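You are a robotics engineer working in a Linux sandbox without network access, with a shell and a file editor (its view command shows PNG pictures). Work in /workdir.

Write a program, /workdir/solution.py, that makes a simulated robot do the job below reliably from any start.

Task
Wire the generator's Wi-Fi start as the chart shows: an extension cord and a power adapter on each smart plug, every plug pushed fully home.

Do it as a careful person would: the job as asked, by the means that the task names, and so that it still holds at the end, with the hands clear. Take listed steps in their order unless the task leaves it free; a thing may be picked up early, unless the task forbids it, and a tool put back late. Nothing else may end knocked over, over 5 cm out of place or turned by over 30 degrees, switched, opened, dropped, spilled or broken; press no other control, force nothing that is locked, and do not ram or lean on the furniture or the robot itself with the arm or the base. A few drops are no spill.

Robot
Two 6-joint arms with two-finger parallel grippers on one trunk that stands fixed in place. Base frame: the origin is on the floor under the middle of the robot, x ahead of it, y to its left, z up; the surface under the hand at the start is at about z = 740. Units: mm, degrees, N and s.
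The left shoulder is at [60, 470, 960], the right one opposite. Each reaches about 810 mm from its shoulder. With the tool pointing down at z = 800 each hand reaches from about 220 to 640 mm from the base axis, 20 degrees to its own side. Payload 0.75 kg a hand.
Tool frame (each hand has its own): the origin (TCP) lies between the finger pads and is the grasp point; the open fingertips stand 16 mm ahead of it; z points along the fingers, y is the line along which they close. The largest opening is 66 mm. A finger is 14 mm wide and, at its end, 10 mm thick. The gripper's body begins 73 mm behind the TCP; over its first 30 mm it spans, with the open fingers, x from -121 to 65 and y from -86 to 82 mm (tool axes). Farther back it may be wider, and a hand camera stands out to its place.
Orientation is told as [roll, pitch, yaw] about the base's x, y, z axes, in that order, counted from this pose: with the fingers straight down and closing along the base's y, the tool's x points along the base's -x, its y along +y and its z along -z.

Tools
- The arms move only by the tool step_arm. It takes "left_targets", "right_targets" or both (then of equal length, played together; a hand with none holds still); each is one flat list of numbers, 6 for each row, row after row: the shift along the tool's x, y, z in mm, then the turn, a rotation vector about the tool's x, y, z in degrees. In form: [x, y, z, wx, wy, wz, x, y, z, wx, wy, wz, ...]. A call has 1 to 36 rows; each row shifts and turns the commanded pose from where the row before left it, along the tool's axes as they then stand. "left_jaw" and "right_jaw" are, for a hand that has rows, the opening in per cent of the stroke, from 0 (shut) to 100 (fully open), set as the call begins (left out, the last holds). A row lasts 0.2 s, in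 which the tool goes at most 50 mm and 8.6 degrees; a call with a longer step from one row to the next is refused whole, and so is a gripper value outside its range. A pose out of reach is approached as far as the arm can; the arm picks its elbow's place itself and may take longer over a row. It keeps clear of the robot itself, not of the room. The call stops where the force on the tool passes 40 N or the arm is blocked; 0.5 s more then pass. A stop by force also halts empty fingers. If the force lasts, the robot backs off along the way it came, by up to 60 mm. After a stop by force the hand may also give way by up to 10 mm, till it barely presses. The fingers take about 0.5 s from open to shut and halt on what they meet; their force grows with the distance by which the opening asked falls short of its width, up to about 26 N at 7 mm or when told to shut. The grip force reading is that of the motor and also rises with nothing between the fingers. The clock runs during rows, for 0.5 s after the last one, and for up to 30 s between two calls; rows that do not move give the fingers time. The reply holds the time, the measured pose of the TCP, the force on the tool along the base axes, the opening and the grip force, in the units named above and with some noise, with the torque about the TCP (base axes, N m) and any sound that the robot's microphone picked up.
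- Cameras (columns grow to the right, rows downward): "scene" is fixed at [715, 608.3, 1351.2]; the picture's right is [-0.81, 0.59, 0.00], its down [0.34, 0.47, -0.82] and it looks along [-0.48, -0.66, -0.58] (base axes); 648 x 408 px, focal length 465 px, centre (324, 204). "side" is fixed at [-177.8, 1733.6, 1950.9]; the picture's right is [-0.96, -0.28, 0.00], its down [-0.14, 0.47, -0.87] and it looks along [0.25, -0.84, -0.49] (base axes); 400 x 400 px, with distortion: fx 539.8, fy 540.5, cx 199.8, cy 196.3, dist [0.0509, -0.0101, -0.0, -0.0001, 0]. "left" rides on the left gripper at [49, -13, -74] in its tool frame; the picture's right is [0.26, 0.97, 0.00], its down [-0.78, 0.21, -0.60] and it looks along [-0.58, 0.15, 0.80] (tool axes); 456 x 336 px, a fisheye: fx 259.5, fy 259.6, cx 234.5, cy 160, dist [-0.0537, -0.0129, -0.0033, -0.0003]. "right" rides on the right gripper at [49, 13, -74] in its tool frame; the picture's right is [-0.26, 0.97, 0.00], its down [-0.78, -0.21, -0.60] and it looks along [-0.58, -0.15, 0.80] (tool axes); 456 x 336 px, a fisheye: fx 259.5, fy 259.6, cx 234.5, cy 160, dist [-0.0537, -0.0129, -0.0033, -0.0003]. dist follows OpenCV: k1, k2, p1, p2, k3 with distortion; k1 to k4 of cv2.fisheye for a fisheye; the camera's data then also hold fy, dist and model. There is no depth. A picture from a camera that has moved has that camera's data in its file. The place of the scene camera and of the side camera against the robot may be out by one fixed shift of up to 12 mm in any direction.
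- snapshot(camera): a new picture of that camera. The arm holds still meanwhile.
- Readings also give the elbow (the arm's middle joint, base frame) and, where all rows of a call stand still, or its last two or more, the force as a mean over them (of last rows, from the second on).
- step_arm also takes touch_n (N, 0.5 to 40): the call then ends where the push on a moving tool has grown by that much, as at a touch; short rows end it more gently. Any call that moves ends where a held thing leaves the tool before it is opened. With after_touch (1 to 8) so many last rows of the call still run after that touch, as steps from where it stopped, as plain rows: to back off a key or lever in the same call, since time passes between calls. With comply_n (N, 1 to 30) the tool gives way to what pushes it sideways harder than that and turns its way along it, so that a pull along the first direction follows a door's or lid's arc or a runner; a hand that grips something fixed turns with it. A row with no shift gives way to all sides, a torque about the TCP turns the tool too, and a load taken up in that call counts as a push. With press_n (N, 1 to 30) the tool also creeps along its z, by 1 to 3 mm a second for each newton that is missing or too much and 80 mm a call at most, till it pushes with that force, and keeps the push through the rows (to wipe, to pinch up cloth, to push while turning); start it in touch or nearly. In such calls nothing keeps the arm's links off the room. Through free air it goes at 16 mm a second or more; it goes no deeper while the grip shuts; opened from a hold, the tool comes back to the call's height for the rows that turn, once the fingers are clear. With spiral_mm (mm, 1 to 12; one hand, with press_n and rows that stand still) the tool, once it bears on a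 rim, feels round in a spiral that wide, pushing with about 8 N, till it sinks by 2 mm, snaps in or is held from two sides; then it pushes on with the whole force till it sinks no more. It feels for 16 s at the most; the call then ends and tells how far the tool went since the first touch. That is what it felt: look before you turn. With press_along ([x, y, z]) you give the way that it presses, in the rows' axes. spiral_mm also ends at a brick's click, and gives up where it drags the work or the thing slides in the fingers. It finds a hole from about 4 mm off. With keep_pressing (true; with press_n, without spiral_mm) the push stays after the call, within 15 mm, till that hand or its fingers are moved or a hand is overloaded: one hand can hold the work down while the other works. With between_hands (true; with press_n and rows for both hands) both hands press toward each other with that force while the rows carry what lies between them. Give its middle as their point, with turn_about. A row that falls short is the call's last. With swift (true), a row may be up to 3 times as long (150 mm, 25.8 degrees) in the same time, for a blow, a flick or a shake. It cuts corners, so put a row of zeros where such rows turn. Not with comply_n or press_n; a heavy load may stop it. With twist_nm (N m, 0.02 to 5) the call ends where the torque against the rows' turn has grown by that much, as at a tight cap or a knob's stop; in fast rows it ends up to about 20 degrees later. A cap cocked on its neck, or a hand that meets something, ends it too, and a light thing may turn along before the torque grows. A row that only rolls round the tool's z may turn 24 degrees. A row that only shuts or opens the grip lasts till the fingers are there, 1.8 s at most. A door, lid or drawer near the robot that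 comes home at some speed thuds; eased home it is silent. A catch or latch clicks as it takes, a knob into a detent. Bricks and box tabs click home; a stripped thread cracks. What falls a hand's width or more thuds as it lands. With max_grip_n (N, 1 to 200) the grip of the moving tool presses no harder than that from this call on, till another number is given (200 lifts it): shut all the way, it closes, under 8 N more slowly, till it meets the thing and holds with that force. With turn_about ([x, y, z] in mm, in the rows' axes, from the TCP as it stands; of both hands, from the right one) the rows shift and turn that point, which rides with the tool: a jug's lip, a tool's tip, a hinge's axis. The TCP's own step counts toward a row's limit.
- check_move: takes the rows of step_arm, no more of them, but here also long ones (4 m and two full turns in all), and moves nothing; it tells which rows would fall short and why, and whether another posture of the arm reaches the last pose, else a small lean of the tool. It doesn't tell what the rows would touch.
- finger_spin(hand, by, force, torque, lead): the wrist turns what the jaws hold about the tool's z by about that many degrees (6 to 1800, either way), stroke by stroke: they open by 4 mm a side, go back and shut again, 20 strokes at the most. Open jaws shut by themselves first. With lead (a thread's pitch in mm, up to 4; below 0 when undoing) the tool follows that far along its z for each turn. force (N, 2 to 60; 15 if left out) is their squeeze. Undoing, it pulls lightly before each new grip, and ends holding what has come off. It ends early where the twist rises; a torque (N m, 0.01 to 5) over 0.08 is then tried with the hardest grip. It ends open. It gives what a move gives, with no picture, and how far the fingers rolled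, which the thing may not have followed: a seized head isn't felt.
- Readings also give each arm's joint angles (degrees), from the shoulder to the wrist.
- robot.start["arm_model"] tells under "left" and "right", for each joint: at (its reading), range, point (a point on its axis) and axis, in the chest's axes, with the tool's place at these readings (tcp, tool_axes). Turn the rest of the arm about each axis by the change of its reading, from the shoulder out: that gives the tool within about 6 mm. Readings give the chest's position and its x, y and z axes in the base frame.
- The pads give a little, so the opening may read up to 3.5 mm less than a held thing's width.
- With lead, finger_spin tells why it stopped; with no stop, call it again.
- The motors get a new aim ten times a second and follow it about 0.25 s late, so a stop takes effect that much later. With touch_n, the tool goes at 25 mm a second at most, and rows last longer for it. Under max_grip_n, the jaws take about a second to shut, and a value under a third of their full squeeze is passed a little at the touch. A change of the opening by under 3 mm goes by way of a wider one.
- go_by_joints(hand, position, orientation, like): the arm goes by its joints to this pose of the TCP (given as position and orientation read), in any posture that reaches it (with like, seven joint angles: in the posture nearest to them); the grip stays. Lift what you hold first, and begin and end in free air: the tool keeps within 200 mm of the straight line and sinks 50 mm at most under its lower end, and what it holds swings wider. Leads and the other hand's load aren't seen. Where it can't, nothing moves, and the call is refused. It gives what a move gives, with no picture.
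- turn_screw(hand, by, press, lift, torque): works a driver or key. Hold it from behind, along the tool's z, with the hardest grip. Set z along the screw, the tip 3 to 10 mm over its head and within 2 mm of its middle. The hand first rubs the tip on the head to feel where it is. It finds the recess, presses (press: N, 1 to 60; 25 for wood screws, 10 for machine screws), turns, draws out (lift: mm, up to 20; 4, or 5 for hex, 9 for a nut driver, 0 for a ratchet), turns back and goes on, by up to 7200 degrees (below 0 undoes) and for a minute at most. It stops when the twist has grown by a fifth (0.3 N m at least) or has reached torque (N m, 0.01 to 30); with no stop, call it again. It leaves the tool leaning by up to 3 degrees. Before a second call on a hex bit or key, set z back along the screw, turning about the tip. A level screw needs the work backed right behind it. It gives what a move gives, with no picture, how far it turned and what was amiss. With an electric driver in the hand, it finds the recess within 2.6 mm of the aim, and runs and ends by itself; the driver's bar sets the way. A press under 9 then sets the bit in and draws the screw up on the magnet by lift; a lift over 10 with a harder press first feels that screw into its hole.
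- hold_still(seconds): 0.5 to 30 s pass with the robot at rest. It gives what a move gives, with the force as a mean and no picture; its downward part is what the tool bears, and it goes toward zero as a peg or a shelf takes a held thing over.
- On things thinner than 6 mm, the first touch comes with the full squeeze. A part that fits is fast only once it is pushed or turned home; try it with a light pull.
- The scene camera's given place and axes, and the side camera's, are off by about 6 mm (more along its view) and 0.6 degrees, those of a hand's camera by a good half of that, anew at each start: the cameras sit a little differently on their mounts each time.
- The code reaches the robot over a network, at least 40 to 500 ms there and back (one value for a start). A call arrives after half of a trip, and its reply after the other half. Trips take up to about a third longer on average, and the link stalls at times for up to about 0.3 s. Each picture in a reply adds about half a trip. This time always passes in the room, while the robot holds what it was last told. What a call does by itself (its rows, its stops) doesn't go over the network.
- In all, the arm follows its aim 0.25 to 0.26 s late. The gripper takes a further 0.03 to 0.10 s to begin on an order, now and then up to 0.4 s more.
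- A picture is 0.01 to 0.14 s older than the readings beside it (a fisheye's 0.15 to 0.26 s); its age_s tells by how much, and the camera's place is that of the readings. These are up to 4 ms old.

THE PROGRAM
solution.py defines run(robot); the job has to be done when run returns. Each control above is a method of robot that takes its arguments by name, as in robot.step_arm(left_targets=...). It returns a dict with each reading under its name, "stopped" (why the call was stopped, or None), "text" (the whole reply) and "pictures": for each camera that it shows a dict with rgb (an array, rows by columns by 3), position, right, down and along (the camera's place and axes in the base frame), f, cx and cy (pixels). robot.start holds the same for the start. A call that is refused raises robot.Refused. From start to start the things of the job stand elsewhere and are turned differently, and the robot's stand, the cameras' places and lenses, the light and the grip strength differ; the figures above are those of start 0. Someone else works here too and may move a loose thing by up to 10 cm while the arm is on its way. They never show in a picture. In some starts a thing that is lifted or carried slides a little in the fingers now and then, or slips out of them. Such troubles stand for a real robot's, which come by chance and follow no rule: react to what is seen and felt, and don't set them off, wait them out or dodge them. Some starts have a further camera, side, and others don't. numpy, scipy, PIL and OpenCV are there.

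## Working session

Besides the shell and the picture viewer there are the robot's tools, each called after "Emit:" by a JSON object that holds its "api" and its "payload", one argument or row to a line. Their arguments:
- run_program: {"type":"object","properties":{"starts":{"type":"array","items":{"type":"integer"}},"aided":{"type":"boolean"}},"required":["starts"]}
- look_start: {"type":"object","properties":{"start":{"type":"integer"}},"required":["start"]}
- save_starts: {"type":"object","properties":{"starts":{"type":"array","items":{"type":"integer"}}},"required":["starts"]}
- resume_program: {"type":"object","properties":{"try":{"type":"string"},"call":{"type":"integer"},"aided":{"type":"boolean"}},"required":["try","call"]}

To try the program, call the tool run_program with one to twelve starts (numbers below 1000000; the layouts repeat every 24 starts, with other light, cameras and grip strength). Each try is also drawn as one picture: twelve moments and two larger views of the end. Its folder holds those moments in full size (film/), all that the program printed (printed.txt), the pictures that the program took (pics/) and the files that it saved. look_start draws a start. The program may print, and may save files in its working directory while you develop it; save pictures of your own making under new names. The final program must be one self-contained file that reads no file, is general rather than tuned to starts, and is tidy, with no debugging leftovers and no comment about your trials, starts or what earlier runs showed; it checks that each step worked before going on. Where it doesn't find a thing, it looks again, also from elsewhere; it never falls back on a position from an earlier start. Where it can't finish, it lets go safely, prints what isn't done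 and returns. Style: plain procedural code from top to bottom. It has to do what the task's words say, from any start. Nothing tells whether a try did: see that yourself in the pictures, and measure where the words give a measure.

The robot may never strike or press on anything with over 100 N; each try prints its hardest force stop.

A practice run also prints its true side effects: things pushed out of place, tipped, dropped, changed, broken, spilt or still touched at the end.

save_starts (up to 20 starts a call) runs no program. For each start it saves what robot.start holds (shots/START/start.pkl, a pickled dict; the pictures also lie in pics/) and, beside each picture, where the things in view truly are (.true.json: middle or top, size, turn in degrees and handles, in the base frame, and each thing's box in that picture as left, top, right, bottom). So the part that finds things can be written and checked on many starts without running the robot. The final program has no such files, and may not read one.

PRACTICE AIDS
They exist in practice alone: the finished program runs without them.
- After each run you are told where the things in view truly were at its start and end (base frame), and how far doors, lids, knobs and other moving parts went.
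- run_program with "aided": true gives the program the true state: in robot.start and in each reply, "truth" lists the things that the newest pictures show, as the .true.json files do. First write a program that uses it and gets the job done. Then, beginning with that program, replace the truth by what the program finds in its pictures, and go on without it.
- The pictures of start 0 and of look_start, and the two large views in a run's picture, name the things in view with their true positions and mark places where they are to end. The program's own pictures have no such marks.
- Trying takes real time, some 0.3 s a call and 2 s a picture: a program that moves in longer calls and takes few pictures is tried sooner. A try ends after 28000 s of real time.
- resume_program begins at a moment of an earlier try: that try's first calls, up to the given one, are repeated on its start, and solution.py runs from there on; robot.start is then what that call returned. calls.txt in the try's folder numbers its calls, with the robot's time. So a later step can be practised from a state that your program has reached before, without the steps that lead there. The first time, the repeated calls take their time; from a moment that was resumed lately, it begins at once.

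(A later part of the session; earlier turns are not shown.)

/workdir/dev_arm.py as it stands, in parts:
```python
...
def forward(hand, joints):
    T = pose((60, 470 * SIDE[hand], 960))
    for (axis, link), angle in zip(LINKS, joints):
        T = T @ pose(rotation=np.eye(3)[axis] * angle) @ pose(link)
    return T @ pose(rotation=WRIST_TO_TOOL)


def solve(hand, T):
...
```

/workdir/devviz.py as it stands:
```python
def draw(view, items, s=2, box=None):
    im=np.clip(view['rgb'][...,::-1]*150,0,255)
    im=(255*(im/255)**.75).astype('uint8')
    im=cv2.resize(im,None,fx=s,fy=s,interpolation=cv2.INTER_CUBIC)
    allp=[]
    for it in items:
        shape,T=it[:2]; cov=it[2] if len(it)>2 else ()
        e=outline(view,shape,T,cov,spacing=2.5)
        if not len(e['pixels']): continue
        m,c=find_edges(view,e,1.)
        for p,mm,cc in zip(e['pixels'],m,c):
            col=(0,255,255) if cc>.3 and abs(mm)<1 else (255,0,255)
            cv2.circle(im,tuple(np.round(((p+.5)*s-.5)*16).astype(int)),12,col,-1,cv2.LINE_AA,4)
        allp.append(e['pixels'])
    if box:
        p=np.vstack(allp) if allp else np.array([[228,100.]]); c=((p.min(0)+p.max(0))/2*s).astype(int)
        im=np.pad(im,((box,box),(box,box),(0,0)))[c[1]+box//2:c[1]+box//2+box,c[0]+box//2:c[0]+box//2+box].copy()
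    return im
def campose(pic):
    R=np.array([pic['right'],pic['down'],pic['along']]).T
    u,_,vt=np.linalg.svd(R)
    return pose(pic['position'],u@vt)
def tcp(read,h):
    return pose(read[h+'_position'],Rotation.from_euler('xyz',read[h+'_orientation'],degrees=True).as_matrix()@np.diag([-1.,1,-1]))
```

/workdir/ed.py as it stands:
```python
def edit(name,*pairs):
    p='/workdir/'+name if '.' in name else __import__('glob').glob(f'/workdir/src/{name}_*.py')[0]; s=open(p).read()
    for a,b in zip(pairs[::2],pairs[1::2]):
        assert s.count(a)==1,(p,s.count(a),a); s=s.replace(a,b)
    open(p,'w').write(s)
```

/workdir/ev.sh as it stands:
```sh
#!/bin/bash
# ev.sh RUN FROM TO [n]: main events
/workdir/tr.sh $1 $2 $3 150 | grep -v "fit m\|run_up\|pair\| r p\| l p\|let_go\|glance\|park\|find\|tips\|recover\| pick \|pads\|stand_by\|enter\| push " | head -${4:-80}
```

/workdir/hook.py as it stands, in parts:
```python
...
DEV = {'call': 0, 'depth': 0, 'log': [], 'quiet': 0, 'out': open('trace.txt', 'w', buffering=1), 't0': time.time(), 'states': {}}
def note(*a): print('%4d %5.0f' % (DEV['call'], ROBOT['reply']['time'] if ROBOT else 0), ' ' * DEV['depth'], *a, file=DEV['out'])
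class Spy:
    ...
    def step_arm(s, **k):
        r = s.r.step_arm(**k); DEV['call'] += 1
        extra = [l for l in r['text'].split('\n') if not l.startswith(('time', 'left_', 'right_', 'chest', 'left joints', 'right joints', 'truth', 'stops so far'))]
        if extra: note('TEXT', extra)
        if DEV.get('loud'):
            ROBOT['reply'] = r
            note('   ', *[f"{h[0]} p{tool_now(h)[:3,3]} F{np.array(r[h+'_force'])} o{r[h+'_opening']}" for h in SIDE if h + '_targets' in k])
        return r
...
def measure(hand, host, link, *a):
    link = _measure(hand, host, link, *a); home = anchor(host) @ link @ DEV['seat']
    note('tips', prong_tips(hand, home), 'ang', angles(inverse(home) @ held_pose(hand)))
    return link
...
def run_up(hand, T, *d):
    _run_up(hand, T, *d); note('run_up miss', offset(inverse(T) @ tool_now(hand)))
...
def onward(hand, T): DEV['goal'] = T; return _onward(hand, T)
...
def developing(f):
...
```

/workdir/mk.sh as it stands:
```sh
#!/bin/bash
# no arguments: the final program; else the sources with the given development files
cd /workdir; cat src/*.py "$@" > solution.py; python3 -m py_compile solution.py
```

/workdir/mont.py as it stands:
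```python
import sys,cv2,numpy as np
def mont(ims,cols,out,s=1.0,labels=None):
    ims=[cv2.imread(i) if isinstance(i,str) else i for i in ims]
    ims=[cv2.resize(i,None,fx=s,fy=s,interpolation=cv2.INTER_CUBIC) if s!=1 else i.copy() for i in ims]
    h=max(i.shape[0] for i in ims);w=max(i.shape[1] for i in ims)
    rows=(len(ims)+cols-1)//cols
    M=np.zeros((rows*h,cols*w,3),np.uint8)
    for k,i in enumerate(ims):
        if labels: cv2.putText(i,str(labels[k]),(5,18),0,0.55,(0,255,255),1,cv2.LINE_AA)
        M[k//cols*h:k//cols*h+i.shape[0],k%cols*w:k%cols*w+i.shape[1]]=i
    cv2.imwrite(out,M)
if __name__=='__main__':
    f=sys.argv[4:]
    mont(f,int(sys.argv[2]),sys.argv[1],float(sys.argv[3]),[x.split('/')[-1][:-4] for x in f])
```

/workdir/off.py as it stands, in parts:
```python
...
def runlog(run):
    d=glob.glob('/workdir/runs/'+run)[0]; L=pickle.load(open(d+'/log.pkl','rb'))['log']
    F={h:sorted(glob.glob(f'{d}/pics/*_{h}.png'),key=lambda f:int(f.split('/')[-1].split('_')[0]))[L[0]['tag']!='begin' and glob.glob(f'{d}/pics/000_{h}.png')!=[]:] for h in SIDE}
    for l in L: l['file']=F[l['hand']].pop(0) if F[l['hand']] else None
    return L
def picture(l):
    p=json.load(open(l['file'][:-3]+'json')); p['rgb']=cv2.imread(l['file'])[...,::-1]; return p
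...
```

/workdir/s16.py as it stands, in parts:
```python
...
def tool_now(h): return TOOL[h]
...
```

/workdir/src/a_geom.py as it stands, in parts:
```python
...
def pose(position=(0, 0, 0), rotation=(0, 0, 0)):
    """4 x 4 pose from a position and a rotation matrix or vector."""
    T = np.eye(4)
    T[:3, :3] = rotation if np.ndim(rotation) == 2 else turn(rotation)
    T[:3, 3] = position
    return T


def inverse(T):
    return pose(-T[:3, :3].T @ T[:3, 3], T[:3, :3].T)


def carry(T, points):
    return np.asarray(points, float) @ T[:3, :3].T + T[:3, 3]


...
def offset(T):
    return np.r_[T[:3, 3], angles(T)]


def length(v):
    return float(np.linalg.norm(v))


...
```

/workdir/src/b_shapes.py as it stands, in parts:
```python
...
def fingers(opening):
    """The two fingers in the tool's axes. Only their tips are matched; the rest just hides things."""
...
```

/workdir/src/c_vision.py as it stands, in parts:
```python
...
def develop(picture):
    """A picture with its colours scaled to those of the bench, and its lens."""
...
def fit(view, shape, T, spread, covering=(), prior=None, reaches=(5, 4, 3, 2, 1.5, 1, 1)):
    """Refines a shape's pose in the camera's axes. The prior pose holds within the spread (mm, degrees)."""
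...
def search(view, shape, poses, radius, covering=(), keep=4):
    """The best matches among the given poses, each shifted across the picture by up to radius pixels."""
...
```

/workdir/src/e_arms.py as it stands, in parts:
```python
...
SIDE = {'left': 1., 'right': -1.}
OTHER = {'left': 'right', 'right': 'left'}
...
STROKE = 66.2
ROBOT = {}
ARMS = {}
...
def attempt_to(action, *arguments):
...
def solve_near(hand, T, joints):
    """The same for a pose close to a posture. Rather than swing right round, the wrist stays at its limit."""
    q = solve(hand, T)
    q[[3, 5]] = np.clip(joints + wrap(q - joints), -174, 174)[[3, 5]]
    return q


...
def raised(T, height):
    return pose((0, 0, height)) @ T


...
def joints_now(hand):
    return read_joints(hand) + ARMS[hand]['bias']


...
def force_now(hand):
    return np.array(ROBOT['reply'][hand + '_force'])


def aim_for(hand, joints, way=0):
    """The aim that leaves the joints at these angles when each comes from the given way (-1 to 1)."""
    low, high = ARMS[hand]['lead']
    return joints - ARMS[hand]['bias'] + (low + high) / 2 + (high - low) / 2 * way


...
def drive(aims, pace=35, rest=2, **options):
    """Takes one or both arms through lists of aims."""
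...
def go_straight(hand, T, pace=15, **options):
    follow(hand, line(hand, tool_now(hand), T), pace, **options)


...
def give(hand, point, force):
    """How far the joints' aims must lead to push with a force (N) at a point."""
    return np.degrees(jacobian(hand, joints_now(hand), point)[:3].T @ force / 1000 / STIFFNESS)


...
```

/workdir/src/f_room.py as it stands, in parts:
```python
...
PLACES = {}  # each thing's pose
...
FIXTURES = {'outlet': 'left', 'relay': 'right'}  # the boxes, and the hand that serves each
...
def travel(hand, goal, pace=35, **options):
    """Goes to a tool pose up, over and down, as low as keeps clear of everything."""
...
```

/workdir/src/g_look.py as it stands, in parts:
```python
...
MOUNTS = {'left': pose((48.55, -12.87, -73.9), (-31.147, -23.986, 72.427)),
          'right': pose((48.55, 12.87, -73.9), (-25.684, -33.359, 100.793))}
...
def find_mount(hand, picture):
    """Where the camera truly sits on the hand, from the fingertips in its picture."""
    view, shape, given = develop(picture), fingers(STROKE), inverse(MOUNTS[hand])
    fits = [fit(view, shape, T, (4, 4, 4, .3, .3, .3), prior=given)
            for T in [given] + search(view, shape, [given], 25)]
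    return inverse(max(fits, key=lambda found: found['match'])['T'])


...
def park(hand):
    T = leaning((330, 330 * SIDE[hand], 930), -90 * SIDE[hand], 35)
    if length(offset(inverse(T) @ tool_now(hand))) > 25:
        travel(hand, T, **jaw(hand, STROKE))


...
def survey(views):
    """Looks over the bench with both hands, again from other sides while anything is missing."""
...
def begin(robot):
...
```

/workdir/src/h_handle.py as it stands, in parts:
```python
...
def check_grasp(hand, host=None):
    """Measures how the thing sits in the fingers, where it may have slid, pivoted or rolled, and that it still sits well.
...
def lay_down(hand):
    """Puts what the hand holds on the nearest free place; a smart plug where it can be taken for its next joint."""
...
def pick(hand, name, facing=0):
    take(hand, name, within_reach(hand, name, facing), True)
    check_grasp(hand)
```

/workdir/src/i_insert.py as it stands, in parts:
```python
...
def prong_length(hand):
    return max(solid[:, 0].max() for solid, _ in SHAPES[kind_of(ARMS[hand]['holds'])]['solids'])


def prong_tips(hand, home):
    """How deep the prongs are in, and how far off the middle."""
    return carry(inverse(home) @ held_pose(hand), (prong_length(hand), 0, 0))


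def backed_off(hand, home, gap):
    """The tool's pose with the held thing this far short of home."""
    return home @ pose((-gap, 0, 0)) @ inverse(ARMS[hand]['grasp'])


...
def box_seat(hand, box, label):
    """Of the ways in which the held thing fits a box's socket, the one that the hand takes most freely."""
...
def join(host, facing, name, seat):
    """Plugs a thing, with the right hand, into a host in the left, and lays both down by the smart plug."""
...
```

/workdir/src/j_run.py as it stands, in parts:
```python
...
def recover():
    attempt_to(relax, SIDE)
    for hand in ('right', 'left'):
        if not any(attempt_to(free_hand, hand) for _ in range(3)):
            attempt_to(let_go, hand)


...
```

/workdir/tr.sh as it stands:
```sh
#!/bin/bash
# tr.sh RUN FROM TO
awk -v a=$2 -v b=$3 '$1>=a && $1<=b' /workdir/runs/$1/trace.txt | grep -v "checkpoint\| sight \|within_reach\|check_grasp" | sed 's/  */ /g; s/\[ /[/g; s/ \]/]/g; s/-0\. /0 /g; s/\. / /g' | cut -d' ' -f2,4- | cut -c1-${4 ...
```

View /workdir/v/a.png

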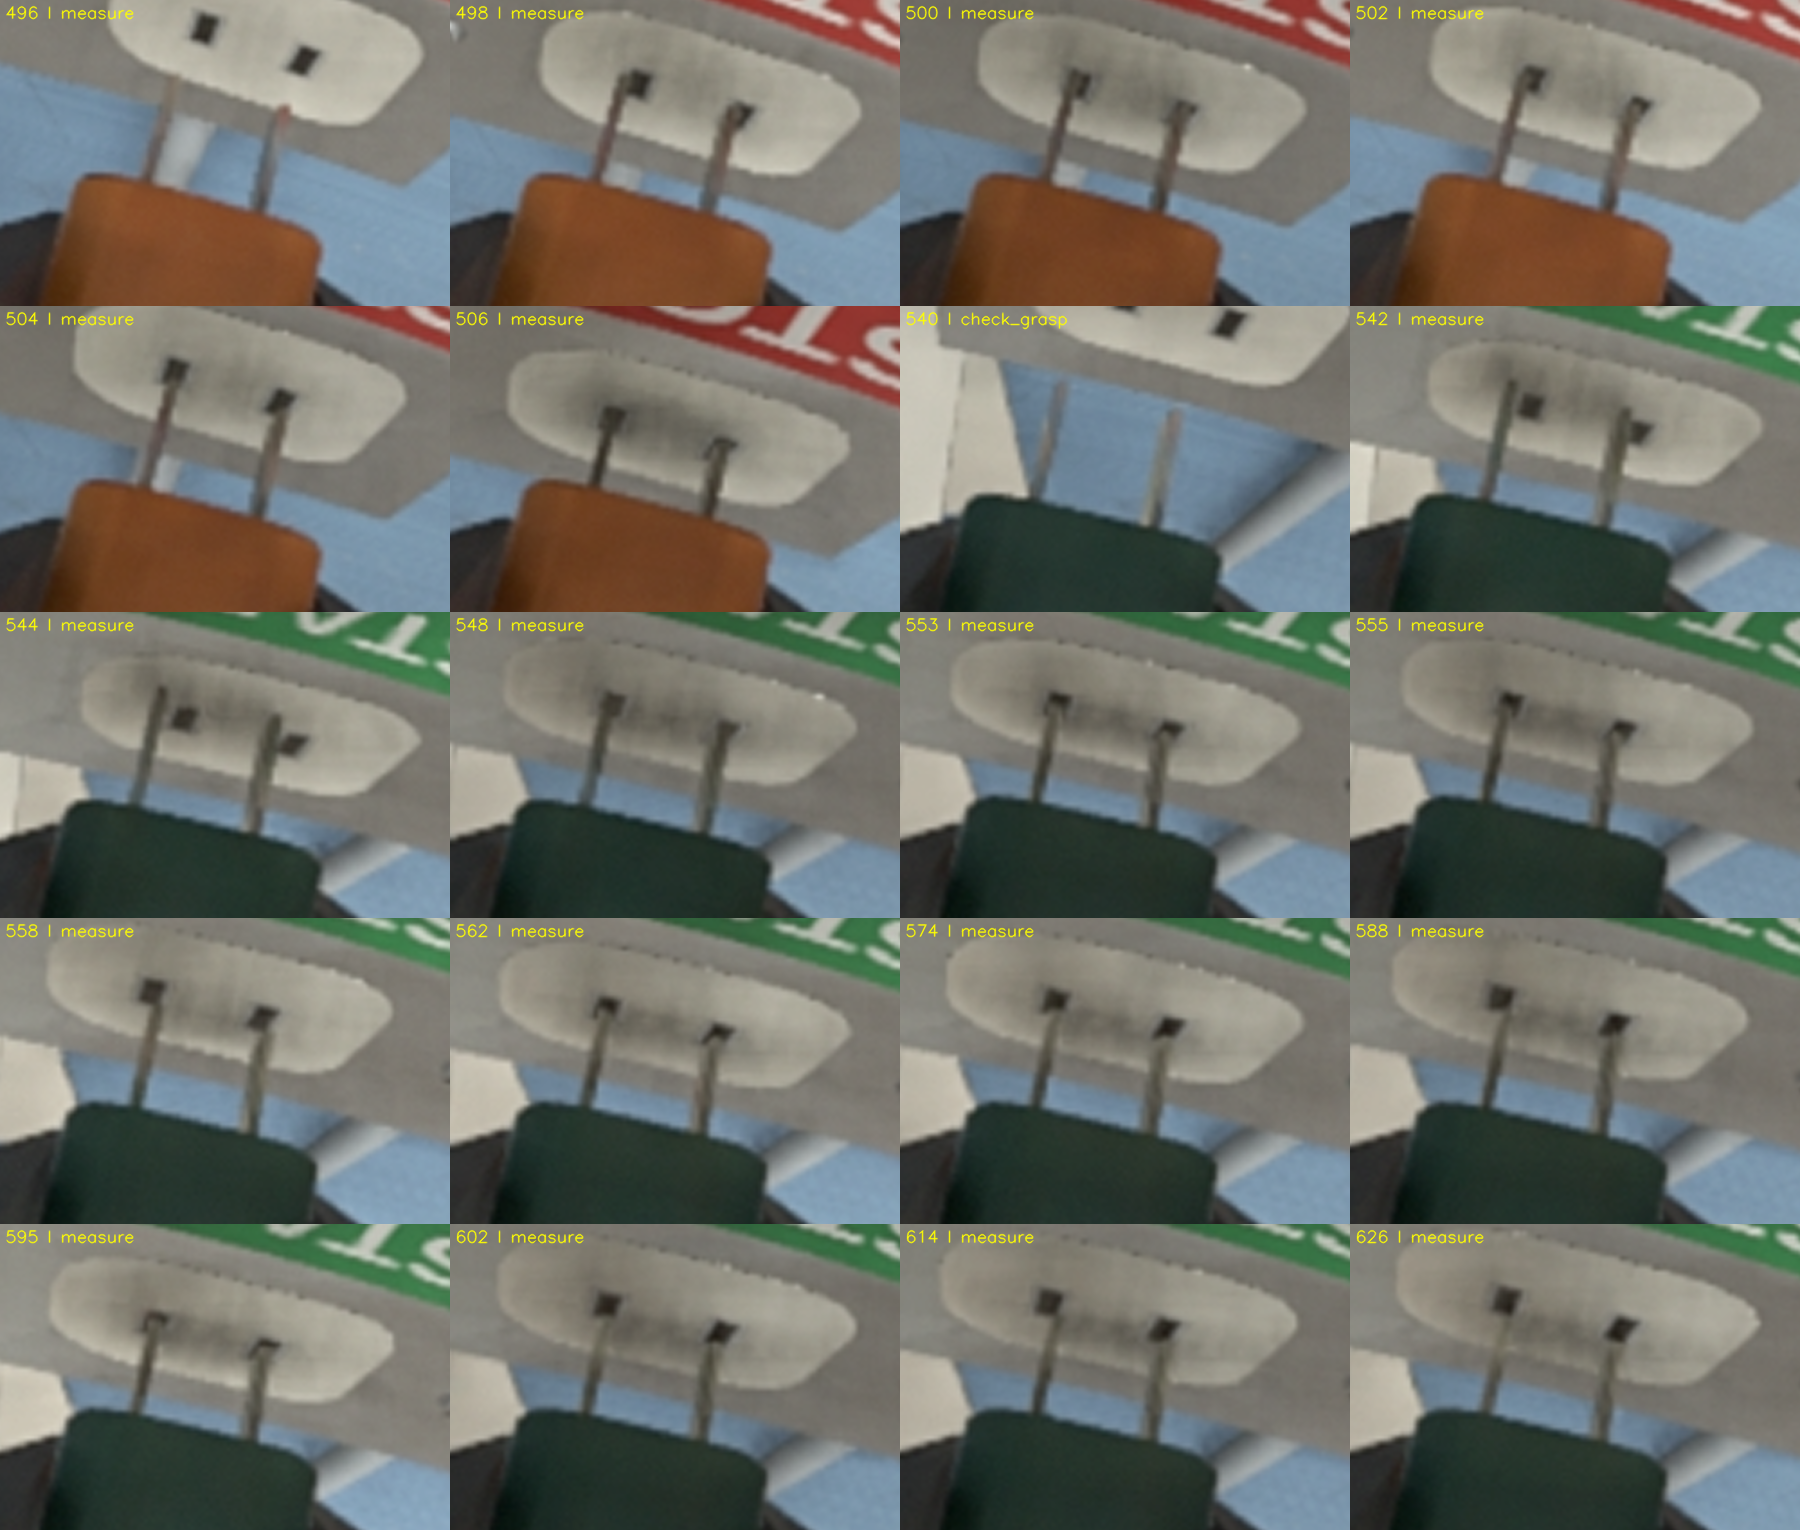

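```bash
cd /workdir && ./ev.sh 038_start117 370 540 40; ./tr.sh 038_start117 400 502 | grep "tips\|pads\|TROUBLE" | cut -c1-70 | paste - - | head -40; echo; ./tr.sh 038_start119 60 190 | grep "tips\|pads\|TROUBLE\|take\|put_down" | cut -c1-70 | paste - - | head -50
```

```text
370 take left orange plug G((-14, 0) f0 s0 t35) True
377 before shutting: miss (base) [-0.3 -2 0.6] F [-3.3 3.1 2.2]
379 opening 25.9
381 insert left outlet [0 31 0.]/180
503 lay_down left
503 put_down left [470 243 750.]/111
508 plug_into_box orange plug outlet STOP
508 uncover left orange plug
532 rearrange left orange plug 0
532 make_way orange plug 0
532 fetch orange plug  0 left
532 take left orange plug G((-14, 0) f0 s0 t0) False
534 TROUBLE the orange plug is not where it was
536 plug_into_box orange plug outlet STOP
536 uncover left orange plug
401 tips [0.8 1.1 -0.1] ang [0 0.7 0.4]	404 tips [-1.6 1 0.6] ang [0 0 0.1]
406 tips [-1.9 -1.1 0.9] ang [0 0.2 -0.2]	408 tips [0.7 0.5 -0.6] ang [0 0.7 0.3]
410 tips [0.7 0.7 -0.8] ang [0.1 0.8 0.4]	413 tips [-2.3 1 3.] ang [-0.1 0.2 0.1]
415 tips [-2.4 0.2 3.4] ang [0.3 -0.2 -0.]	417 tips [-1.3 0.1 3.6] ang [0.1 0 0.3]
419 tips [-1.5 -1.1 2.6] ang [0 0 -0.3]	421 tips [0.9 0.6 1.3] ang [0.1 0.5 0.2]
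423 tips [1 0.5 1.5] ang [-0.2 0.4 0.2]	426 tips [-1.2 0.5 0.8] ang [0.1 -0.1 -0.1]
428 tips [-1.8 1 1.2] ang [0 0.2 -0.]	430 tips [-1.9 0.6 0.2] ang [0.1 -0.1 0.4]
432 tips [-0.5 -0.1 -0.6] ang [0.1 0.4 0.]	434 tips [0.5 0.8 -2.2] ang [0.1 0.7 0.2]
437 tips [-0.8 -0.2 2.3] ang [-0.1 -0.1 -0.3]	439 tips [0.8 0.6 0.9] ang [-0.1 0.3 0.1]
441 tips [0.8 1.1 0.3] ang [0 0.5 0.2]	444 tips [-2 -0.5 1.1] ang [-0.1 0.2 0.1]
446 tips [0.2 -0.2 0.] ang [0.1 0.6 0.1]	449 tips [-1.9 -0.4 4.2] ang [0.2 -0.4 -0.1]
451 tips [-1.7 -0.9 3.3] ang [0.1 -0.2 -0.1]	453 tips [0.6 0.1 1.8] ang [-0.1 0.5 0.1]
455 tips [1.1 0.8 1.6] ang [0 0.6 0.2]	458 tips [-1.6 0.2 -0.8] ang [-0.3 0 0.1]
460 tips [0.6 0.9 -2.2] ang [-0.1 0.4 0.2]	462 tips [0.6 1.2 -2.6] ang [0 0.5 0.2]
465 tips [0.4 0.9 1.1] ang [0.2 -0.1 0.1]	467 tips [-0.2 1 1.] ang [0 -0.2 0.3]
469 tips [-1.3 0.1 1.6] ang [-0.1 0 -0.2]	471 tips [1 1 0.] ang [-0.3 0.4 0.5]
473 tips [1.1 1.1 -0.2] ang [-0.2 0.5 0.5]	476 tips [-1.1 -1.1 0.5] ang [-0.2 -0.1 -0.2]
478 tips [1 0.4 -0.9] ang [-0.5 0.3 0.5]	480 tips [1 0.5 -0.8] ang [-0.4 0.3 0.4]
483 tips [-1.2 -0.2 4.3] ang [0.1 0 -0.1]	485 tips [-1.2 0.8 4.1] ang [0 0 0.2]
487 tips [-0.9 -1 4.1] ang [-0.2 -0.1 -0.1]	489 tips [1.7 0.8 3.2] ang [-0.2 0.2 0.5]
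491 tips [1.8 0.8 3.2] ang [-0.2 0.2 0.4]	494 tips [-1.5 -0.3 -0.9] ang [-0.1 -0.2 0.]
496 tips [-0.7 -0.2 -1.5] ang [-0.1 0.1 0.4]	498 tips [0.6 -0.2 -2.6] ang [-0.4 0.4 0.5]
500 tips [0.7 -0.1 -3.] ang [-0.4 0.6 0.5]	501 TROUBLE the orange plug does not enter the outlet

63 take right STOP barrel G((-12, 0) f0 s-5 t35) True	71 pads [-17.6 0.2 4.1] lean 35
73 pads [-17.5 0.1 4.6] lean 35	75 tips [-8.2 -2.1 1.] ang [-0.4 -0.5 -0.1]
77 tips [-5 -0.4 2.8] ang [-0.4 -0.8 0.1]	79 tips [-0.2 0.4 0.2] ang [0.1 0.2 -0.4]
81 tips [-0.1 0.1 -0.] ang [0 0.3 -0.2]	84 tips [0 0.6 1.1] ang [0.1 -0.1 -0.1]
86 tips [0.8 0.1 0.7] ang [0.1 0 -0.1]	88 tips [0.8 0 0.6] ang [0 0.1 -0.1]
91 tips [-0.9 0.3 0.7] ang [0.1 -0.1 -0.2]	93 tips [1.5 0.2 0.5] ang [0 -0.1 0.]
95 tips [1.5 0.2 0.5] ang [0.2 -0.1 0.]	98 tips [-0.7 0.5 1.9] ang [0 -0.2 -0.]
100 tips [0.9 0 1.5] ang [0.1 -0.2 -0.]	102 tips [0.9 0 1.4] ang [0.1 -0.2 -0.]
105 tips [-0.5 1.5 -0.9] ang [0.1 0 -0.1]	107 tips [-0.7 1.5 -0.1] ang [0.2 -0.1 0.1]
109 tips [-1.7 0.2 -1.] ang [0.2 0.1 -0.1]	111 tips [-0.3 -0.9 -2.1] ang [0.1 0.5 -0.5]
114 tips [-1 2.1 0.5] ang [0 -0.1 0.2]	116 tips [0 0.6 -0.2] ang [-0.1 0.1 -0.3]
119 tips [-1.2 0.4 1.7] ang [-0.1 -0.1 -0.1]	121 tips [-0.9 0.1 0.9] ang [0.1 0.1 0.1]
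123 tips [1.9 -0.1 0.8] ang [0.2 0 0.1]	125 tips [1.9 0 0.8] ang [0.1 0 0.2]
128 tips [-1.1 0.5 1.4] ang [0.2 0.2 -0.2]	130 tips [1.3 0.2 1.1] ang [-0.1 0.1 -0.]
132 tips [1.3 0.1 1.1] ang [0 0.1 -0.1]	135 tips [-0.9 0.6 -1.9] ang [-0.1 0.2 -0.]
137 tips [-0.6 -0.8 -3.] ang [0.1 0.3 -0.4]	140 tips [-0.7 1.4 -1.] ang [0.2 -0.2 0.3]
142 tips [-0.4 0.2 -1.9] ang [0.3 0.1 -0.2]	145 tips [-1 -0.3 -0.5] ang [0.2 -0.1 0.2]
147 tips [-0.1 -1.1 -1.3] ang [0.3 0.1 -0.1]	150 tips [-1 1 3.4] ang [0.2 -0.2 0.2]
152 tips [1.1 0.1 1.8] ang [0.1 -0.1 0.]	154 tips [1.2 0 1.7] ang [0.1 -0.1 -0.]
157 tips [-1.1 0.5 -2.4] ang [0.1 0 -0.3]	159 tips [-0.8 -0.9 -3.7] ang [0 0.3 -0.5]
160 TROUBLE the STOP barrel does not enter the relay	162 put_down right [419 -253 746.]/-139
164 TROUBLE stopped in row 5 (right hand): the force on the tool passe	165 put_down right [407 -239 746.]/-139
173 take right STOP barrel G((-12, 0) f0 s0 t32) True	183 pads [-15.6 0.2 5.9] lean 32
185 pads [-15.6 0.6 5.9] lean 32	187 TROUBLE the STOP barrel is not seen at the relay
189 put_down right [446 -255 746.]/-108	
```

```bash
cd /workdir && grep -l "spiral" *.py runs/*/solution.py old/*/*.py 2>/dev/null | head; grep -l "press_n" *.py runs/*/solution.py 2>/dev/null | head; cat t2.py t3.py tips.sh; ./ev.sh 038_start119 186 540 60
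```

```text
runs/010_start0/solution.py
runs/015_start0/solution.py
runs/010_start0/solution.py
runs/015_start0/solution.py
def run(robot):
    restore(robot, '029_start35', 463)
    for x in FIXTURES: PLACES[x]=pose((*PLACES[x][:2, 3], BENCH + SHAPES[x]['rest']), (0, 0, heading(PLACES[x])))
    seat = DEV['seat'] = pose((0, SOCKET_GAP, 0), turn((0, 0, 180)) @ turn((0, 90, 0)))
    link = measure('left', 'outlet', PLACES['outlet'], True)
    push_home('left', 'outlet', seat, link)
    leave_in_box('left', 'outlet', seat)
    plug_into_box('green plug', 'outlet', 'START')
    print(LOOSE)
    check_plug('orange plug')
    recover()
run = developing(run)
def variant(mm, BK, SH=0, ts=(1, .75, .5, .33, .2, .08, 0)):
  def f(hand, T, direction, attempt):
    q = solve_near(hand, T, joints_now(hand))
    rate = solve_near(hand, pose(direction) @ T, q) - q
    way = np.where(rate < 0, -1., 1.)
    short = way * np.array(SH)
    back = way * np.maximum(mm * abs(rate), BK)
    drive({hand: [aim_for(hand, q - short - back, -way)] * 2 + [aim_for(hand, q - short - back * t, way) for t in ts]}, pace=12)
    learn_lead(hand, way, max(.9 / (1 + .6 * attempt), .3))
    if np.any(SH):
        left = way * np.clip(way * (q - joints_now(hand)), 0, 1.5)
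        drive({hand: [ARMS[hand]['aim'] + left * t for t in (.6, 1)]}, pace=12)
  return f
def run(robot):
    ROBOT.update(robot=robot, reply=robot.start)
    for hand in SIDE: ARMS[hand] = {'aim': read_joints(hand), 'bias': np.zeros(6), 'holds': None, 'grasp': None, 'lead': USUAL_LEAD}
    np.set_printoptions(precision=2, floatmode='fixed', sign=' ')
    h = 'right'; rng = np.random.default_rng(0); OUT = {}
    follow('left', [solve('left', leaning((330, 330, 930), -90, 35))])
    down = lambda p: pose(p, (0, 0, 0)) @ pose(rotation=forward(h, np.array([30, 36, 11, -91, 35, 123.]))[:3, :3])
    for name, T, d in (('far', leaning((517, -63, 850), 90, 35), (0, 1., 0)), ('near', leaning((400, -60, 850), 90, 35), (0, 1., 0)),
                       ('take', leaning((520, -40, 840), 90, 35), (0, .0, -1.)), ('relay', down((590, -250, 890)), (0, 0, -1.))):
        d = np.array(d)
        for label, f in (('old', _run_up), ('A', variant(10, (.6, .6, .6, 1.6, 1, 1.6))), ('B', variant(8, (.3, 1.2, .6, .8, .5, .8))), ('C', variant(8, (.3, 1.2, .6, .8, .5, .8), (.08, .15, .15, .3, .15, .3)))):
            ARMS[h]['lead'] = USUAL_LEAD
            follow(h, [solve(h, raised(T, 40)), solve(h, raised(T, 10))])
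            R = []
            for i in range(8):
                G = pose(rng.normal(0, .7, 3)) @ T
                f(h, G, d, i); a = tool_now(h)
                drive({h: onward(h, pose(d * 4) @ a)}, pace=1.5)
                R.append(np.r_[a[:3, 3] - G[:3, 3], angles(a @ inverse(G)), tool_now(h)[:3, 3] - a[:3, 3] - 4 * d])
                go_straight(h, pose(-4 * d) @ tool_now(h), pace=4)
            OUT[name, label] = np.array(R)
    pickle.dump(OUT, open('exp.pkl', 'wb'))
run = developing(run)
#!/bin/bash
# tips.sh RUN FROM TO : compact entry history
/workdir/tr.sh $1 $2 $3 200 | grep "pads\|tips\|TROUBLE\|insert\|take\|opening\|run_up\|heard" | sed 's/ run_up miss.*/ R/; s/ ang.*//; s/ tips//' | tr '\n' ';' | sed 's/[0-9]* R;/R /g'; echo
187 TROUBLE the STOP barrel is not seen at the relay
189 lay_down right
189 put_down right [446 -255 746.]/-108
195 plug_into_box STOP barrel relay STOP
197 rearrange right STOP barrel 0
197 make_way STOP barrel 0
197 fetch STOP adapter  0
199 take right STOP adapter G((-18, 20) f270 s0 t-24) False
206 before shutting: miss (base) [1 1.7 1.9] F [-3.1 -1.8 2.6]
208 opening 36.1
208 put_down right [409 -299 755.]/-112
215 rearrange right STOP barrel 0
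215 fetch STOP barrel  0 right
215 take right STOP barrel G((-12, 0) f0 s0 t0) False
222 before shutting: miss (base) [-0.6 -0.9 -0.5] F [-3.5 -2.3 1.5]
224 opening 11.7
224 put_down right [389 -199 746.]/-140
230 take right STOP barrel G((-12, 0) f0 s0 t35) True
235 before shutting: miss (base) [0.1 -1.4 0.7] F [-3.8 -2.3 3.6]
237 opening 12.1
239 insert right relay [0 31 0.]/165
251 TEXT ['heard: snap']
254 join green smart plug 180 START adapter [-37 0 0.]/0
257 rearrange left green smart plug 180
257 fetch green smart plug  0 left
260 take right green smart plug G((-18.5, 5.1) f0 s0 t0) False
269 before shutting: miss (base) [0.5 0.7 1.8] F [0.2 0.9 1.4]
271 opening 61.2
271 put_down right [382 -17 756.]/142
281 take right START adapter G((-18, 0) f0 s0 t35) True
288 before shutting: miss (base) [0.9 -0.2 -0.8] F [-0.6 -0.1 1.9]
290 opening 55.3
294 take left green smart plug G((-18.5, 5.1) f180 s0 t35) True
306 before shutting: miss (base) [0 0.4 -0.6] F [-1.6 3.7 2.]
308 opening 61.4
309 meeting green smart plug [-37 0 0.]/0
309 meet [394 -44 793.]/-66 [432 -119 795.]/114
313 insert right green smart plug [-37 0 0.]/0
332 TEXT ['heard: snap']
336 lay_down left
336 put_down left [417 17 756.]/99
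340 join green socket 0 green smart plug [0 0 0.]/180
342 rearrange left green socket 0
342 fetch green socket  0 left
342 take left green socket G((-14, 0) f180 s0 t12) False
347 before shutting: miss (base) [-0.4 0.4 -0.2] F [-1.1 2.8 1.]
349 opening 26.3
349 put_down left [403 159 750.]/-79
355 rearrange left green socket 0
355 make_way green socket 0
355 fetch green plug  0
357 take left green plug G((-6, -3) f0 s0 t-24) False
362 before shutting: miss (base) [-0.9 -1.2 -0.1] F [0.6 -0.7 0.3]
364 opening 25.7
364 put_down left [329 158 750.]/-88
371 rearrange left green socket 0
371 fetch green socket  0 left
371 take left green socket G((-6, 3) f180 s0 t24) False
378 before shutting: miss (base) [0.6 -0.3 -0.2] F [-3.2 3.2 1.8]
380 opening 25.5
```

```bash
cd /workdir && cat > s56.py <<'EOF'
import glob,re,numpy as np,collections
num=lambda s:[float(x) for x in re.findall(r'-?\d+\.?\d*',s)]
R=collections.defaultdict(list)
for d in sorted(glob.glob('runs/03[678]_start*')):
    cur=None
    for line in open(d+'/trace.txt'):
        w=line.split()
        if len(w)<3: continue
        if w[2]=='insert': cur={'run':d[5:],'host':' '.join(line.split('[')[0].split()[4:]),'t':[], 'ran':False,'F':[],'call':w[0],'snap':None,'pokes':[]}; R['relay' if 'relay' in line else 'outlet' if 'outlet' in line else 'smart' if 'smart' in line else 'socket'].append(cur)
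        elif cur is None: continue
        elif w[2]=='run_up': cur['ran']=True
        elif w[2]=='tips' and not cur['F']:
            t=num(line.split('tips')[1].split('ang')[0])
            if cur['ran']: cur['start']=t
            elif 'start' in cur: cur['pokes'].append(t)
            cur['ran']=False
        elif w[2] in 'lr' and 'F[' in line:
            p=num(line.split('p[')[-1].split(']')[0]); F=num(line.split('F[')[-1].split(']')[0]); cur['F'].append((p,F))
        elif 'snap' in line and cur['snap'] is None: cur['snap']=len(cur['F'])
        elif w[2]=='let_go': cur=None
for k,v in R.items():
    print('==',k,len(v),'pokes',np.bincount([min(len(c['pokes']),12) for c in v]))
    last=np.array([c['pokes'][-1] for c in v if c['F'] and c['pokes']]); print(' last depth pct',np.percentile(last[:,0],[0,10,25,50,75,100]).round(1),'y',np.percentile(last[:,1],[0,10,50,90,100]).round(1),'z',np.percentile(last[:,2],[0,10,50,90,100]).round(1))
    miss=np.array([p for c in v for p in c['pokes'][:-1]]); print(' other depth pct',np.percentile(miss[:,0],[0,10,25,50,75,90,100]).round(1))
    if k in('relay','outlet'):
        for c in v[:14]:
            print('  ',c['run'],c['pokes'][-1],[(round(c['F'][0][0][2]-p[2],1),F[2]) for p,F in c['F'][:8]],c['snap'])
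EOF
python3 s56.py
```

```text
== relay 58 pokes [ 3 26 20  0  2  3  0  0  1  2  0  0  1]
 last depth pct [1.9 2.  2.2 2.5 2.8 3.9] y [-1.2 -0.3  0.1  0.5  0.9] z [-2.3 -0.9 -0.   0.7  3. ]
 other depth pct [-1.6 -0.6 -0.2  0.9  1.6  1.8  1.9]
   036_start48 [2.8, -0.0, -0.1] [(0.0, 7.8), (1.1, 11.0), (5.0, 9.6)] 2
   036_start48 [2.5, 0.4, 0.0] [(0.0, 8.8), (4.2, 8.5)] 1
   036_start49 [2.9, -0.2, 0.7] [(0.0, 7.9), (3.6, 9.6)] 1
   036_start49 [2.4, 0.4, 0.0] [(0.0, 6.8), (1.1, 10.3), (4.7, 8.7)] 2
   036_start50 [2.2, -0.0, 0.3] [(0.0, 7.8), (4.0, 9.1)] 1
   036_start50 [2.6, 0.4, -0.2] [(0.0, 7.7), (1.8, 11.3), (5.1, 9.1)] 2
   036_start51 [2.4, -0.4, 0.1] [(0.0, 6.3), (1.7, 11.2), (5.4, 8.3)] 2
   036_start51 [2.2, 0.1, -0.7] [(0.0, 7.3), (2.0, 10.6), (4.7, 8.6)] 2
   036_start52 [1.9, -0.2, -0.6] [(0.0, 7.8), (1.0, 10.9), (4.9, 9.1)] 2
   036_start52 [2.7, 0.2, -0.9] [(0.0, 8.0), (1.3, 10.6), (4.4, 9.5)] 2
   036_start53 [2.2, -0.3, 0.2] [(0.0, 8.1), (1.0, 11.2), (4.2, 9.0)] 2
   036_start53 [2.0, 0.2, -0.7] [(0.0, 6.3), (1.4, 9.6), (4.4, 8.7)] 2
   036_start54 [1.9, -0.1, -0.9] [(0.0, 5.5), (1.7, 9.8), (4.4, 8.1), (5.7, 13.8)] 3
   036_start54 [2.5, 0.5, 0.0] [(0.0, 8.3), (0.8, 10.9), (4.1, 9.0)] 2
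== smart 53 pokes [ 0 44  5  3  0  1]
 last depth pct [2.1 3.1 3.3 3.6 3.9 4.3] y [-0.1  0.   0.1  0.2  0.3] z [-1.1 -0.8 -0.4  0.1  0.3]
 other depth pct [-0.1 -0.1 -0.1  0.   0.4  0.9  1.7]
== socket 53 pokes [ 0 52  1]
 last depth pct [2.4 3.2 3.5 3.7 3.9 4.5] y [-0.3 -0.1  0.   0.1  0.7] z [-0.7 -0.1  0.7  1.   1.2]
 other depth pct [1.6 1.6 1.6 1.6 1.6 1.6 1.6]
== outlet 57 pokes [ 2 22 15  5  3  3  1  0  0  1  1  0  4]
 last depth pct [1.9 2.1 2.3 2.9 3.3 7.4] y [-0.3  0.   0.2  0.3  0.5] z [-1.4 -0.8 -0.3  0.7  2.8]
 other depth pct [-0.7 -0.3 -0.1  0.6  1.   1.3  1.9]
   036_start48 [4.5, 0.3, -0.4] [(0.0, 7.7), (4.3, 10.3), (5.4, 14.6), (5.7, 19.1), (5.8, 20.3), (7.9, 15.4), (8.8, 18.6)] 6
   036_start48 [1.9, -0.3, -0.3] [(0.0, 5.5), (4.5, 9.0), (6.1, 14.7), (6.6, 17.5), (7.0, 20.7), (9.3, 16.8), (11.0, 18.3)] 6
   036_start49 [2.0, 0.2, -0.5] [(0.0, 4.0), (1.7, 9.1), (5.0, 9.2), (6.8, 11.9), (7.0, 16.9), (7.5, 17.6), (7.7, 18.3), (8.3, 22.8)] 12
   036_start49 [3.1, 0.1, -0.4] [(0.0, 6.9), (3.5, 7.0), (5.1, 10.8), (6.4, 14.8), (6.9, 15.6), (7.0, 18.3), (7.2, 18.5), (7.4, 22.0)] 12
   036_start50 [1.4, 0.3, -4.1] [] None
   036_start50 [3.2, 0.3, -0.7] [(0.0, 5.7), (3.1, 6.6), (5.8, 10.3), (7.0, 14.7), (7.3, 19.1), (8.4, 17.0), (9.6, 19.4), (10.8, 19.2)] 7
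   036_start50 [3.9, 0.3, 1.4] [(0.0, 8.5), (4.0, 12.1), (4.7, 16.5), (5.4, 19.1), (5.8, 21.2), (7.5, 18.5), (8.7, 22.5)] 6
   036_start51 [3.4, 0.2, -0.9] [(0.0, 6.8), (3.5, 7.2), (5.4, 12.6), (6.2, 15.3), (6.7, 19.2), (8.9, 16.0), (9.9, 18.2)] 6
   036_start51 [-0.2, 0.4, -3.4] [] None
   036_start51 [2.5, 0.3, 0.0] [(0.0, 4.8), (2.1, 8.8), (5.4, 8.8), (7.2, 15.5), (7.8, 16.1), (8.3, 20.2), (9.7, 18.3), (11.0, 17.7)] 8
   036_start52 [3.2, 0.3, -0.5] [(0.0, 6.1), (4.0, 4.7), (6.3, 14.1), (6.5, 17.1), (7.0, 19.8), (10.5, 16.9)] 5
   036_start52 [3.4, 0.4, 1.6] [(0.0, 5.6), (3.0, 7.5), (5.2, 14.0), (5.7, 14.1), (6.2, 18.3), (6.4, 21.5), (7.1, 17.9), (8.3, 20.5)] 8
   036_start53 [2.1, 0.1, -0.2] [(0.0, 5.0), (2.3, 8.1), (4.7, 10.8), (6.1, 13.1), (6.6, 16.5), (6.9, 17.9), (7.2, 19.0), (8.1, 19.6)] 11
   036_start53 [3.5, 0.3, -0.2] [(0.0, 6.2), (3.4, 6.9), (5.5, 12.3), (5.9, 14.6), (6.4, 17.9), (6.5, 17.9), (7.1, 18.1), (8.2, 19.0)] 9
```

```bash
cd /workdir && cat > t4.py <<'EOF'
def slide(hand, home, spots, force, last):
    """Slides the prongs over the face through some spots under a light push, then pushes harder."""
    way, point, here = home[:3, 0], home[:3, 3], tool_now(hand)
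    tips = prong_tips(hand, home)
    path = [joints_now(hand)]
    for spot in spots:
        path.append(solve_near(hand, pose(home[:3, :3] @ (1, *(spot - tips[1:]))) @ here, path[-1]))
    aims = [aim_for(hand, q, np.clip((q - before) / .03, -1, 1)) + give(hand, point, force * way) for before, q in zip(path, path[1:])]
    q = path[-1]
    aims += [aim_for(hand, q, np.clip((solve_near(hand, pose(way) @ forward(hand, q), q) - q) / .03, -1, 1)) + give(hand, point, last * way)]
    drive({hand: [aim for aim in aims for _ in range(2)]}, pace=6)
def trials(name, box, label, plan):
    hand = FIXTURES[box]; host = box
    park(OTHER[hand]); pick(hand, name)
    seat = DEV['seat'] = box_seat(hand, box, label)
    travel(hand, backed_off(hand, PLACES[box] @ seat, 40), pace=25)
    check_grasp(hand, host); link = PLACES[box]
    go_straight(hand, backed_off(hand, link @ seat, prong_length(hand) + 9))
    link = measure(hand, host, link, True); n = 0
    for method, aside in plan:
        for k in range(3):
            home = link @ seat @ pose((0, *aside))
            run_up(hand, backed_off(hand, home, prong_length(hand) + 2.5), home[:3, 0], n); n += 1
            link = measure(hand, host, link); home = link @ seat
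            depth, *start = prong_tips(hand, home)
            if length(np.subtract(start, aside)) < 1.2: break
        aims = onward(hand, pose(home[:3, 0] * (2 - depth)) @ tool_now(hand))
        drive({hand: aims + [aims[-1] + give(hand, home[:3, 3], 5 * home[:3, 0])]}, pace=1.5)
        link = measure(hand, host, link); home = link @ seat; first = prong_tips(hand, home); t0 = ROBOT['reply']['time']; text = ''
        if first[0] < 1.9:
            if method == 'firm':
                drive({hand: [ARMS[hand]['aim'] + give(hand, home[:3, 3], 8 * home[:3, 0])]}, pace=1.5)
            elif method == 'zig':
                slide(hand, home, np.array([(-2, -1.5), (2, -.7), (-2, 0), (2, .7), (-2, 1.5), (0, 0)]), 6, 12)
            elif method == 'ring':
                slide(hand, home, np.array([(r * np.cos(a), 1.3 * r * np.sin(a)) for a, r in zip(np.radians(np.arange(0, 721, 90)), np.linspace(2.5, 1, 9))] + [(0, 0)]), 6, 12)
            else:
                a = tool_now(hand)
                r = ROBOT['reply'] = ROBOT['robot'].step_arm(**{hand + '_targets': [0.] * 12}, press_n=8, spiral_mm=4, press_along=list(map(float, a[:3, :3].T @ home[:3, 0])))
                text = [l for l in r['text'].split('\n') if not l.startswith(('time', 'left_', 'right_', 'chest', 'left joints', 'right joints'))]
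                ARMS[hand]['aim'] = ARMS[hand]['aim'] + solve(hand, tool_now(hand)) - solve(hand, a)
            link = measure(hand, host, link)
        end = prong_tips(hand, link @ seat)
        note('TRIAL', name, method, aside, 'first', first, 'end', end, 'F', force_now(hand), 'took %.0f' % (ROBOT['reply']['time'] - t0), 'pads', carry(inverse(ARMS[hand]['grasp']), (0, 0, 8)), text)
        for _ in range(4):
            go_straight(hand, pose(-(max(end[0], 0) + 6) * home[:3, 0]) @ tool_now(hand), pace=4)
            if end[0] < 3: break
            link = measure(hand, host, link); end = prong_tips(hand, link @ seat)
            if end[0] < 0: break
    go_straight(hand, raised(tool_now(hand), 30)); lay_down(hand)
def run(robot):
    survey(begin(robot))
    offs = [(1.5, 0), (-2, 0), (0, 2.5), (0, -2), (1.5, 2.5), (-2, -1.5)]
    for args in (('green plug', 'outlet', 'START'), ('START barrel', 'relay', 'START')):
        if not attempt_to(trials, *args, [(m, o) for o in offs for m in ('firm', 'zig', 'ring')] + [('spiral', o) for o in offs[:4]]): recover()
run = developing(run)
EOF
cat > e23.py <<'EOF'
from ed import edit
edit('g', '''def find_mount(hand, picture):
    """Where the camera truly sits on the hand, from the fingertips in its picture."""
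    view, shape, given = develop(picture), fingers(STROKE), inverse(MOUNTS[hand])
    fits = [fit(view, shape, T, (4, 4, 4, .3, .3, .3), prior=given)
            for T in [given] + search(view, shape, [given], 25)]
    return inverse(max(fits, key=lambda found: found['match'])['T'])
''', '''def find_mount(hand, view):
    """Notes where the camera truly sits on the hand, if this view shows the open fingertips better than any before."""
    arm, shape, given = ARMS[hand], fingers(STROKE), inverse(MOUNTS[hand])
    for T in search(view, shape, [pose((0, 0, depth)) @ given for depth in (-10, -5, 0, 5, 10)], 28):
        found = fit(view, shape, T, (4, 4, 4, .3, .3, .3), prior=given)
        if found['match'] > arm['mount match']:
            arm['mount'], arm['mount match'] = inverse(found['T']), found['match']
''', '''                    views.append(view)
''', '''                    views.append(view)
                    find_mount(hand, view)
''', '''                      'mount': find_mount(hand, robot.start['pictures'][hand])}
''', '''                      'mount': MOUNTS[hand], 'mount match': 0}
        find_mount(hand, develop(robot.start['pictures'][hand]))
''')
EOF
python3 e23.py; cat > s55.py <<'EOF'
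exec(open('off.py').read())
for d in sorted(glob.glob('runs/03[78]_start*')):
    L=runlog(d[5:]); out=[]
    for h in SIDE:
        ARMS[h]={'mount':MOUNTS[h],'mount match':0}; R=[]
        for l in L[:11]:
            if l['hand']==h and l['tag'] in('begin','look_at') and l['call']<19:
                ARMS[h]['mount match']=0; find_mount(h,develop(picture(l))); R.append(np.r_[ARMS[h]['mount match'],offset(inverse(MOUNTS[h])@ARMS[h]['mount'])[:3]])
        R=np.array(R); b=R[R[:,0].argmax()]
        out+=[h[0],R[:,0].round(2),'best-old',(b[1:]-offset(inverse(MOUNTS[h])@L[-1]['arms'][h]['mount'])[:3]).round(1),'sd',R[:,1:].std(0).round(1)]
    print(d[5:],*out)
EOF
time python3 s55.py
```

```text
037_start58 l [0.94 0.94 0.98 0.98 0.98] best-old [-0.1 -0.1  0.1] sd [0. 0. 0.] r [0.92 0.9  0.96 0.98 0.93] best-old [ 0.1 -0.1  0. ] sd [0. 0. 0.]
037_start60 l [0.99 0.94 0.99 0.98 0.94] best-old [ 0.  0. -0.] sd [0. 0. 0.] r [0.92 0.89 0.99 0.99 0.98] best-old [-0.  0. -0.] sd [0.1 0.  0. ]
037_start61 l [0.97 0.95 0.99 0.98 0.98] best-old [-0.  0.  0.] sd [0. 0. 0.] r [0.97 0.95 0.93 0.94 0.99] best-old [ 0.1 -0.   0. ] sd [0. 0. 0.]
037_start62 l [0.96 0.89 0.97 0.98 0.95] best-old [-0.1 -0.1  0.1] sd [0.  0.1 0.1] r [0.94 0.88 0.95 0.99 0.98] best-old [ 0.2 -0.1 -0. ] sd [0.1 0.  0. ]
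037_start63 l [0.99 0.94 0.99 0.94 0.98] best-old [ 0. -0.  0.] sd [0. 0. 0.] r [0.98 0.86 0.98 0.97 0.98] best-old [ 0.  -0.1  0. ] sd [0. 0. 0.]
037_start64 l [0.97 0.96 0.99 0.96 0.97] best-old [-0.   0.1  0. ] sd [0. 0. 0.] r [0.99 0.84 0.99 0.95 0.92] best-old [ 0.   0.  -0.1] sd [0. 0. 0.]
037_start79 l [0.99 0.97 0.97 0.97 0.98] best-old [ 0. -0.  0.] sd [0. 0. 0.] r [0.96 0.91 0.96 0.97 0.96] best-old [-0.  0.  0.] sd [0. 0. 0.]
037_start81 l [0.98 0.96 0.99 0.94 0.98] best-old [ 0.  0. -0.] sd [0. 0. 0.] r [0.95 0.93 0.89 0.99 0.97] best-old [ 0.2 -0.   0. ] sd [0.1 0.  0. ]
037_start83 l [0.98 0.93 0.99 0.91 0.98] best-old [ 0.   0.1 -0. ] sd [0. 0. 0.] r [0.98 0.83 0.99 0.95 0.92] best-old [-0. -0. -0.] sd [0.1 0.  0. ]
038_start103 l [0.99 0.98 0.98 0.97 0.98] best-old [0. 0. 0.] sd [0. 0. 0.] r [0.93 0.86 0.95 0.96 0.96] best-old [ 0.1 -0.   0. ] sd [0.1 0.  0. ]
038_start105 l [0.99 0.94 0.99 0.94 0.98] best-old [0. 0. 0.] sd [0. 0. 0.] r [0.99 0.91 0.87 0.98 0.98] best-old [ 0. -0.  0.] sd [0.1 0.  0. ]
038_start106 l [0.97 0.93 0.98 0.98 0.91] best-old [-0.  0. -0.] sd [0. 0. 0.] r [0.95 0.91 0.98 0.96 0.91] best-old [ 2.1  1.8 -6.1] sd [0. 0. 0.]
038_start111 l [0.99 0.94 0.97 0.95 0.96] best-old [-0. -0.  0.] sd [0. 0. 0.] r [0.97 0.89 0.99 0.96 0.95] best-old [-0.  0.  0.] sd [0. 0. 0.]
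038_start112 l [0.99 0.97 0.99 0.97 0.96] best-old [-0.  0. -0.] sd [0. 0. 0.] r [0.99 0.81 0.99 0.97 0.89] best-old [ 0.  0. -0.] sd [0. 0. 0.]
038_start116 l [0.99 0.91 0.98 0.99 0.91] best-old [ 0. -0. -0.] sd [0. 0. 0.] r [0.99 0.87 0.98 0.95 0.93] best-old [0. 0. 0.] sd [0. 0. 0.]
038_start117 l [0.95 0.94 0.99 0.93 0.98] best-old [ 0.   0.1 -0. ] sd [0. 0. 0.] r [0.95 0.9  0.99 0.97 0.92] best-old [-0.  0. -0.] sd [0. 0. 0.]
038_start119 l [0.97 0.94 0.98 0.98 0.95] best-old [ 0. -0.  0.] sd [0. 0. 0.] r [0.99 0.91 0.99 0.86 0.98] best-old [ 0.1  0.  -0. ] sd [0. 0. 0.]
038_start98 l [0.99 0.95 0.98 0.94 0.98] best-old [ 0.  0. -0.] sd [0. 0. 0.] r [0.94 0.77 0.98 0.96 0.99] best-old [ 0.1 -0.   0. ] sd [0. 0. 0.]
real	0m11.855s
user	0m11.277s
sys	0m0.552s
```

```bash
cd /workdir && ./mk.sh hook.py t4.py
```

```text
(no output)
```

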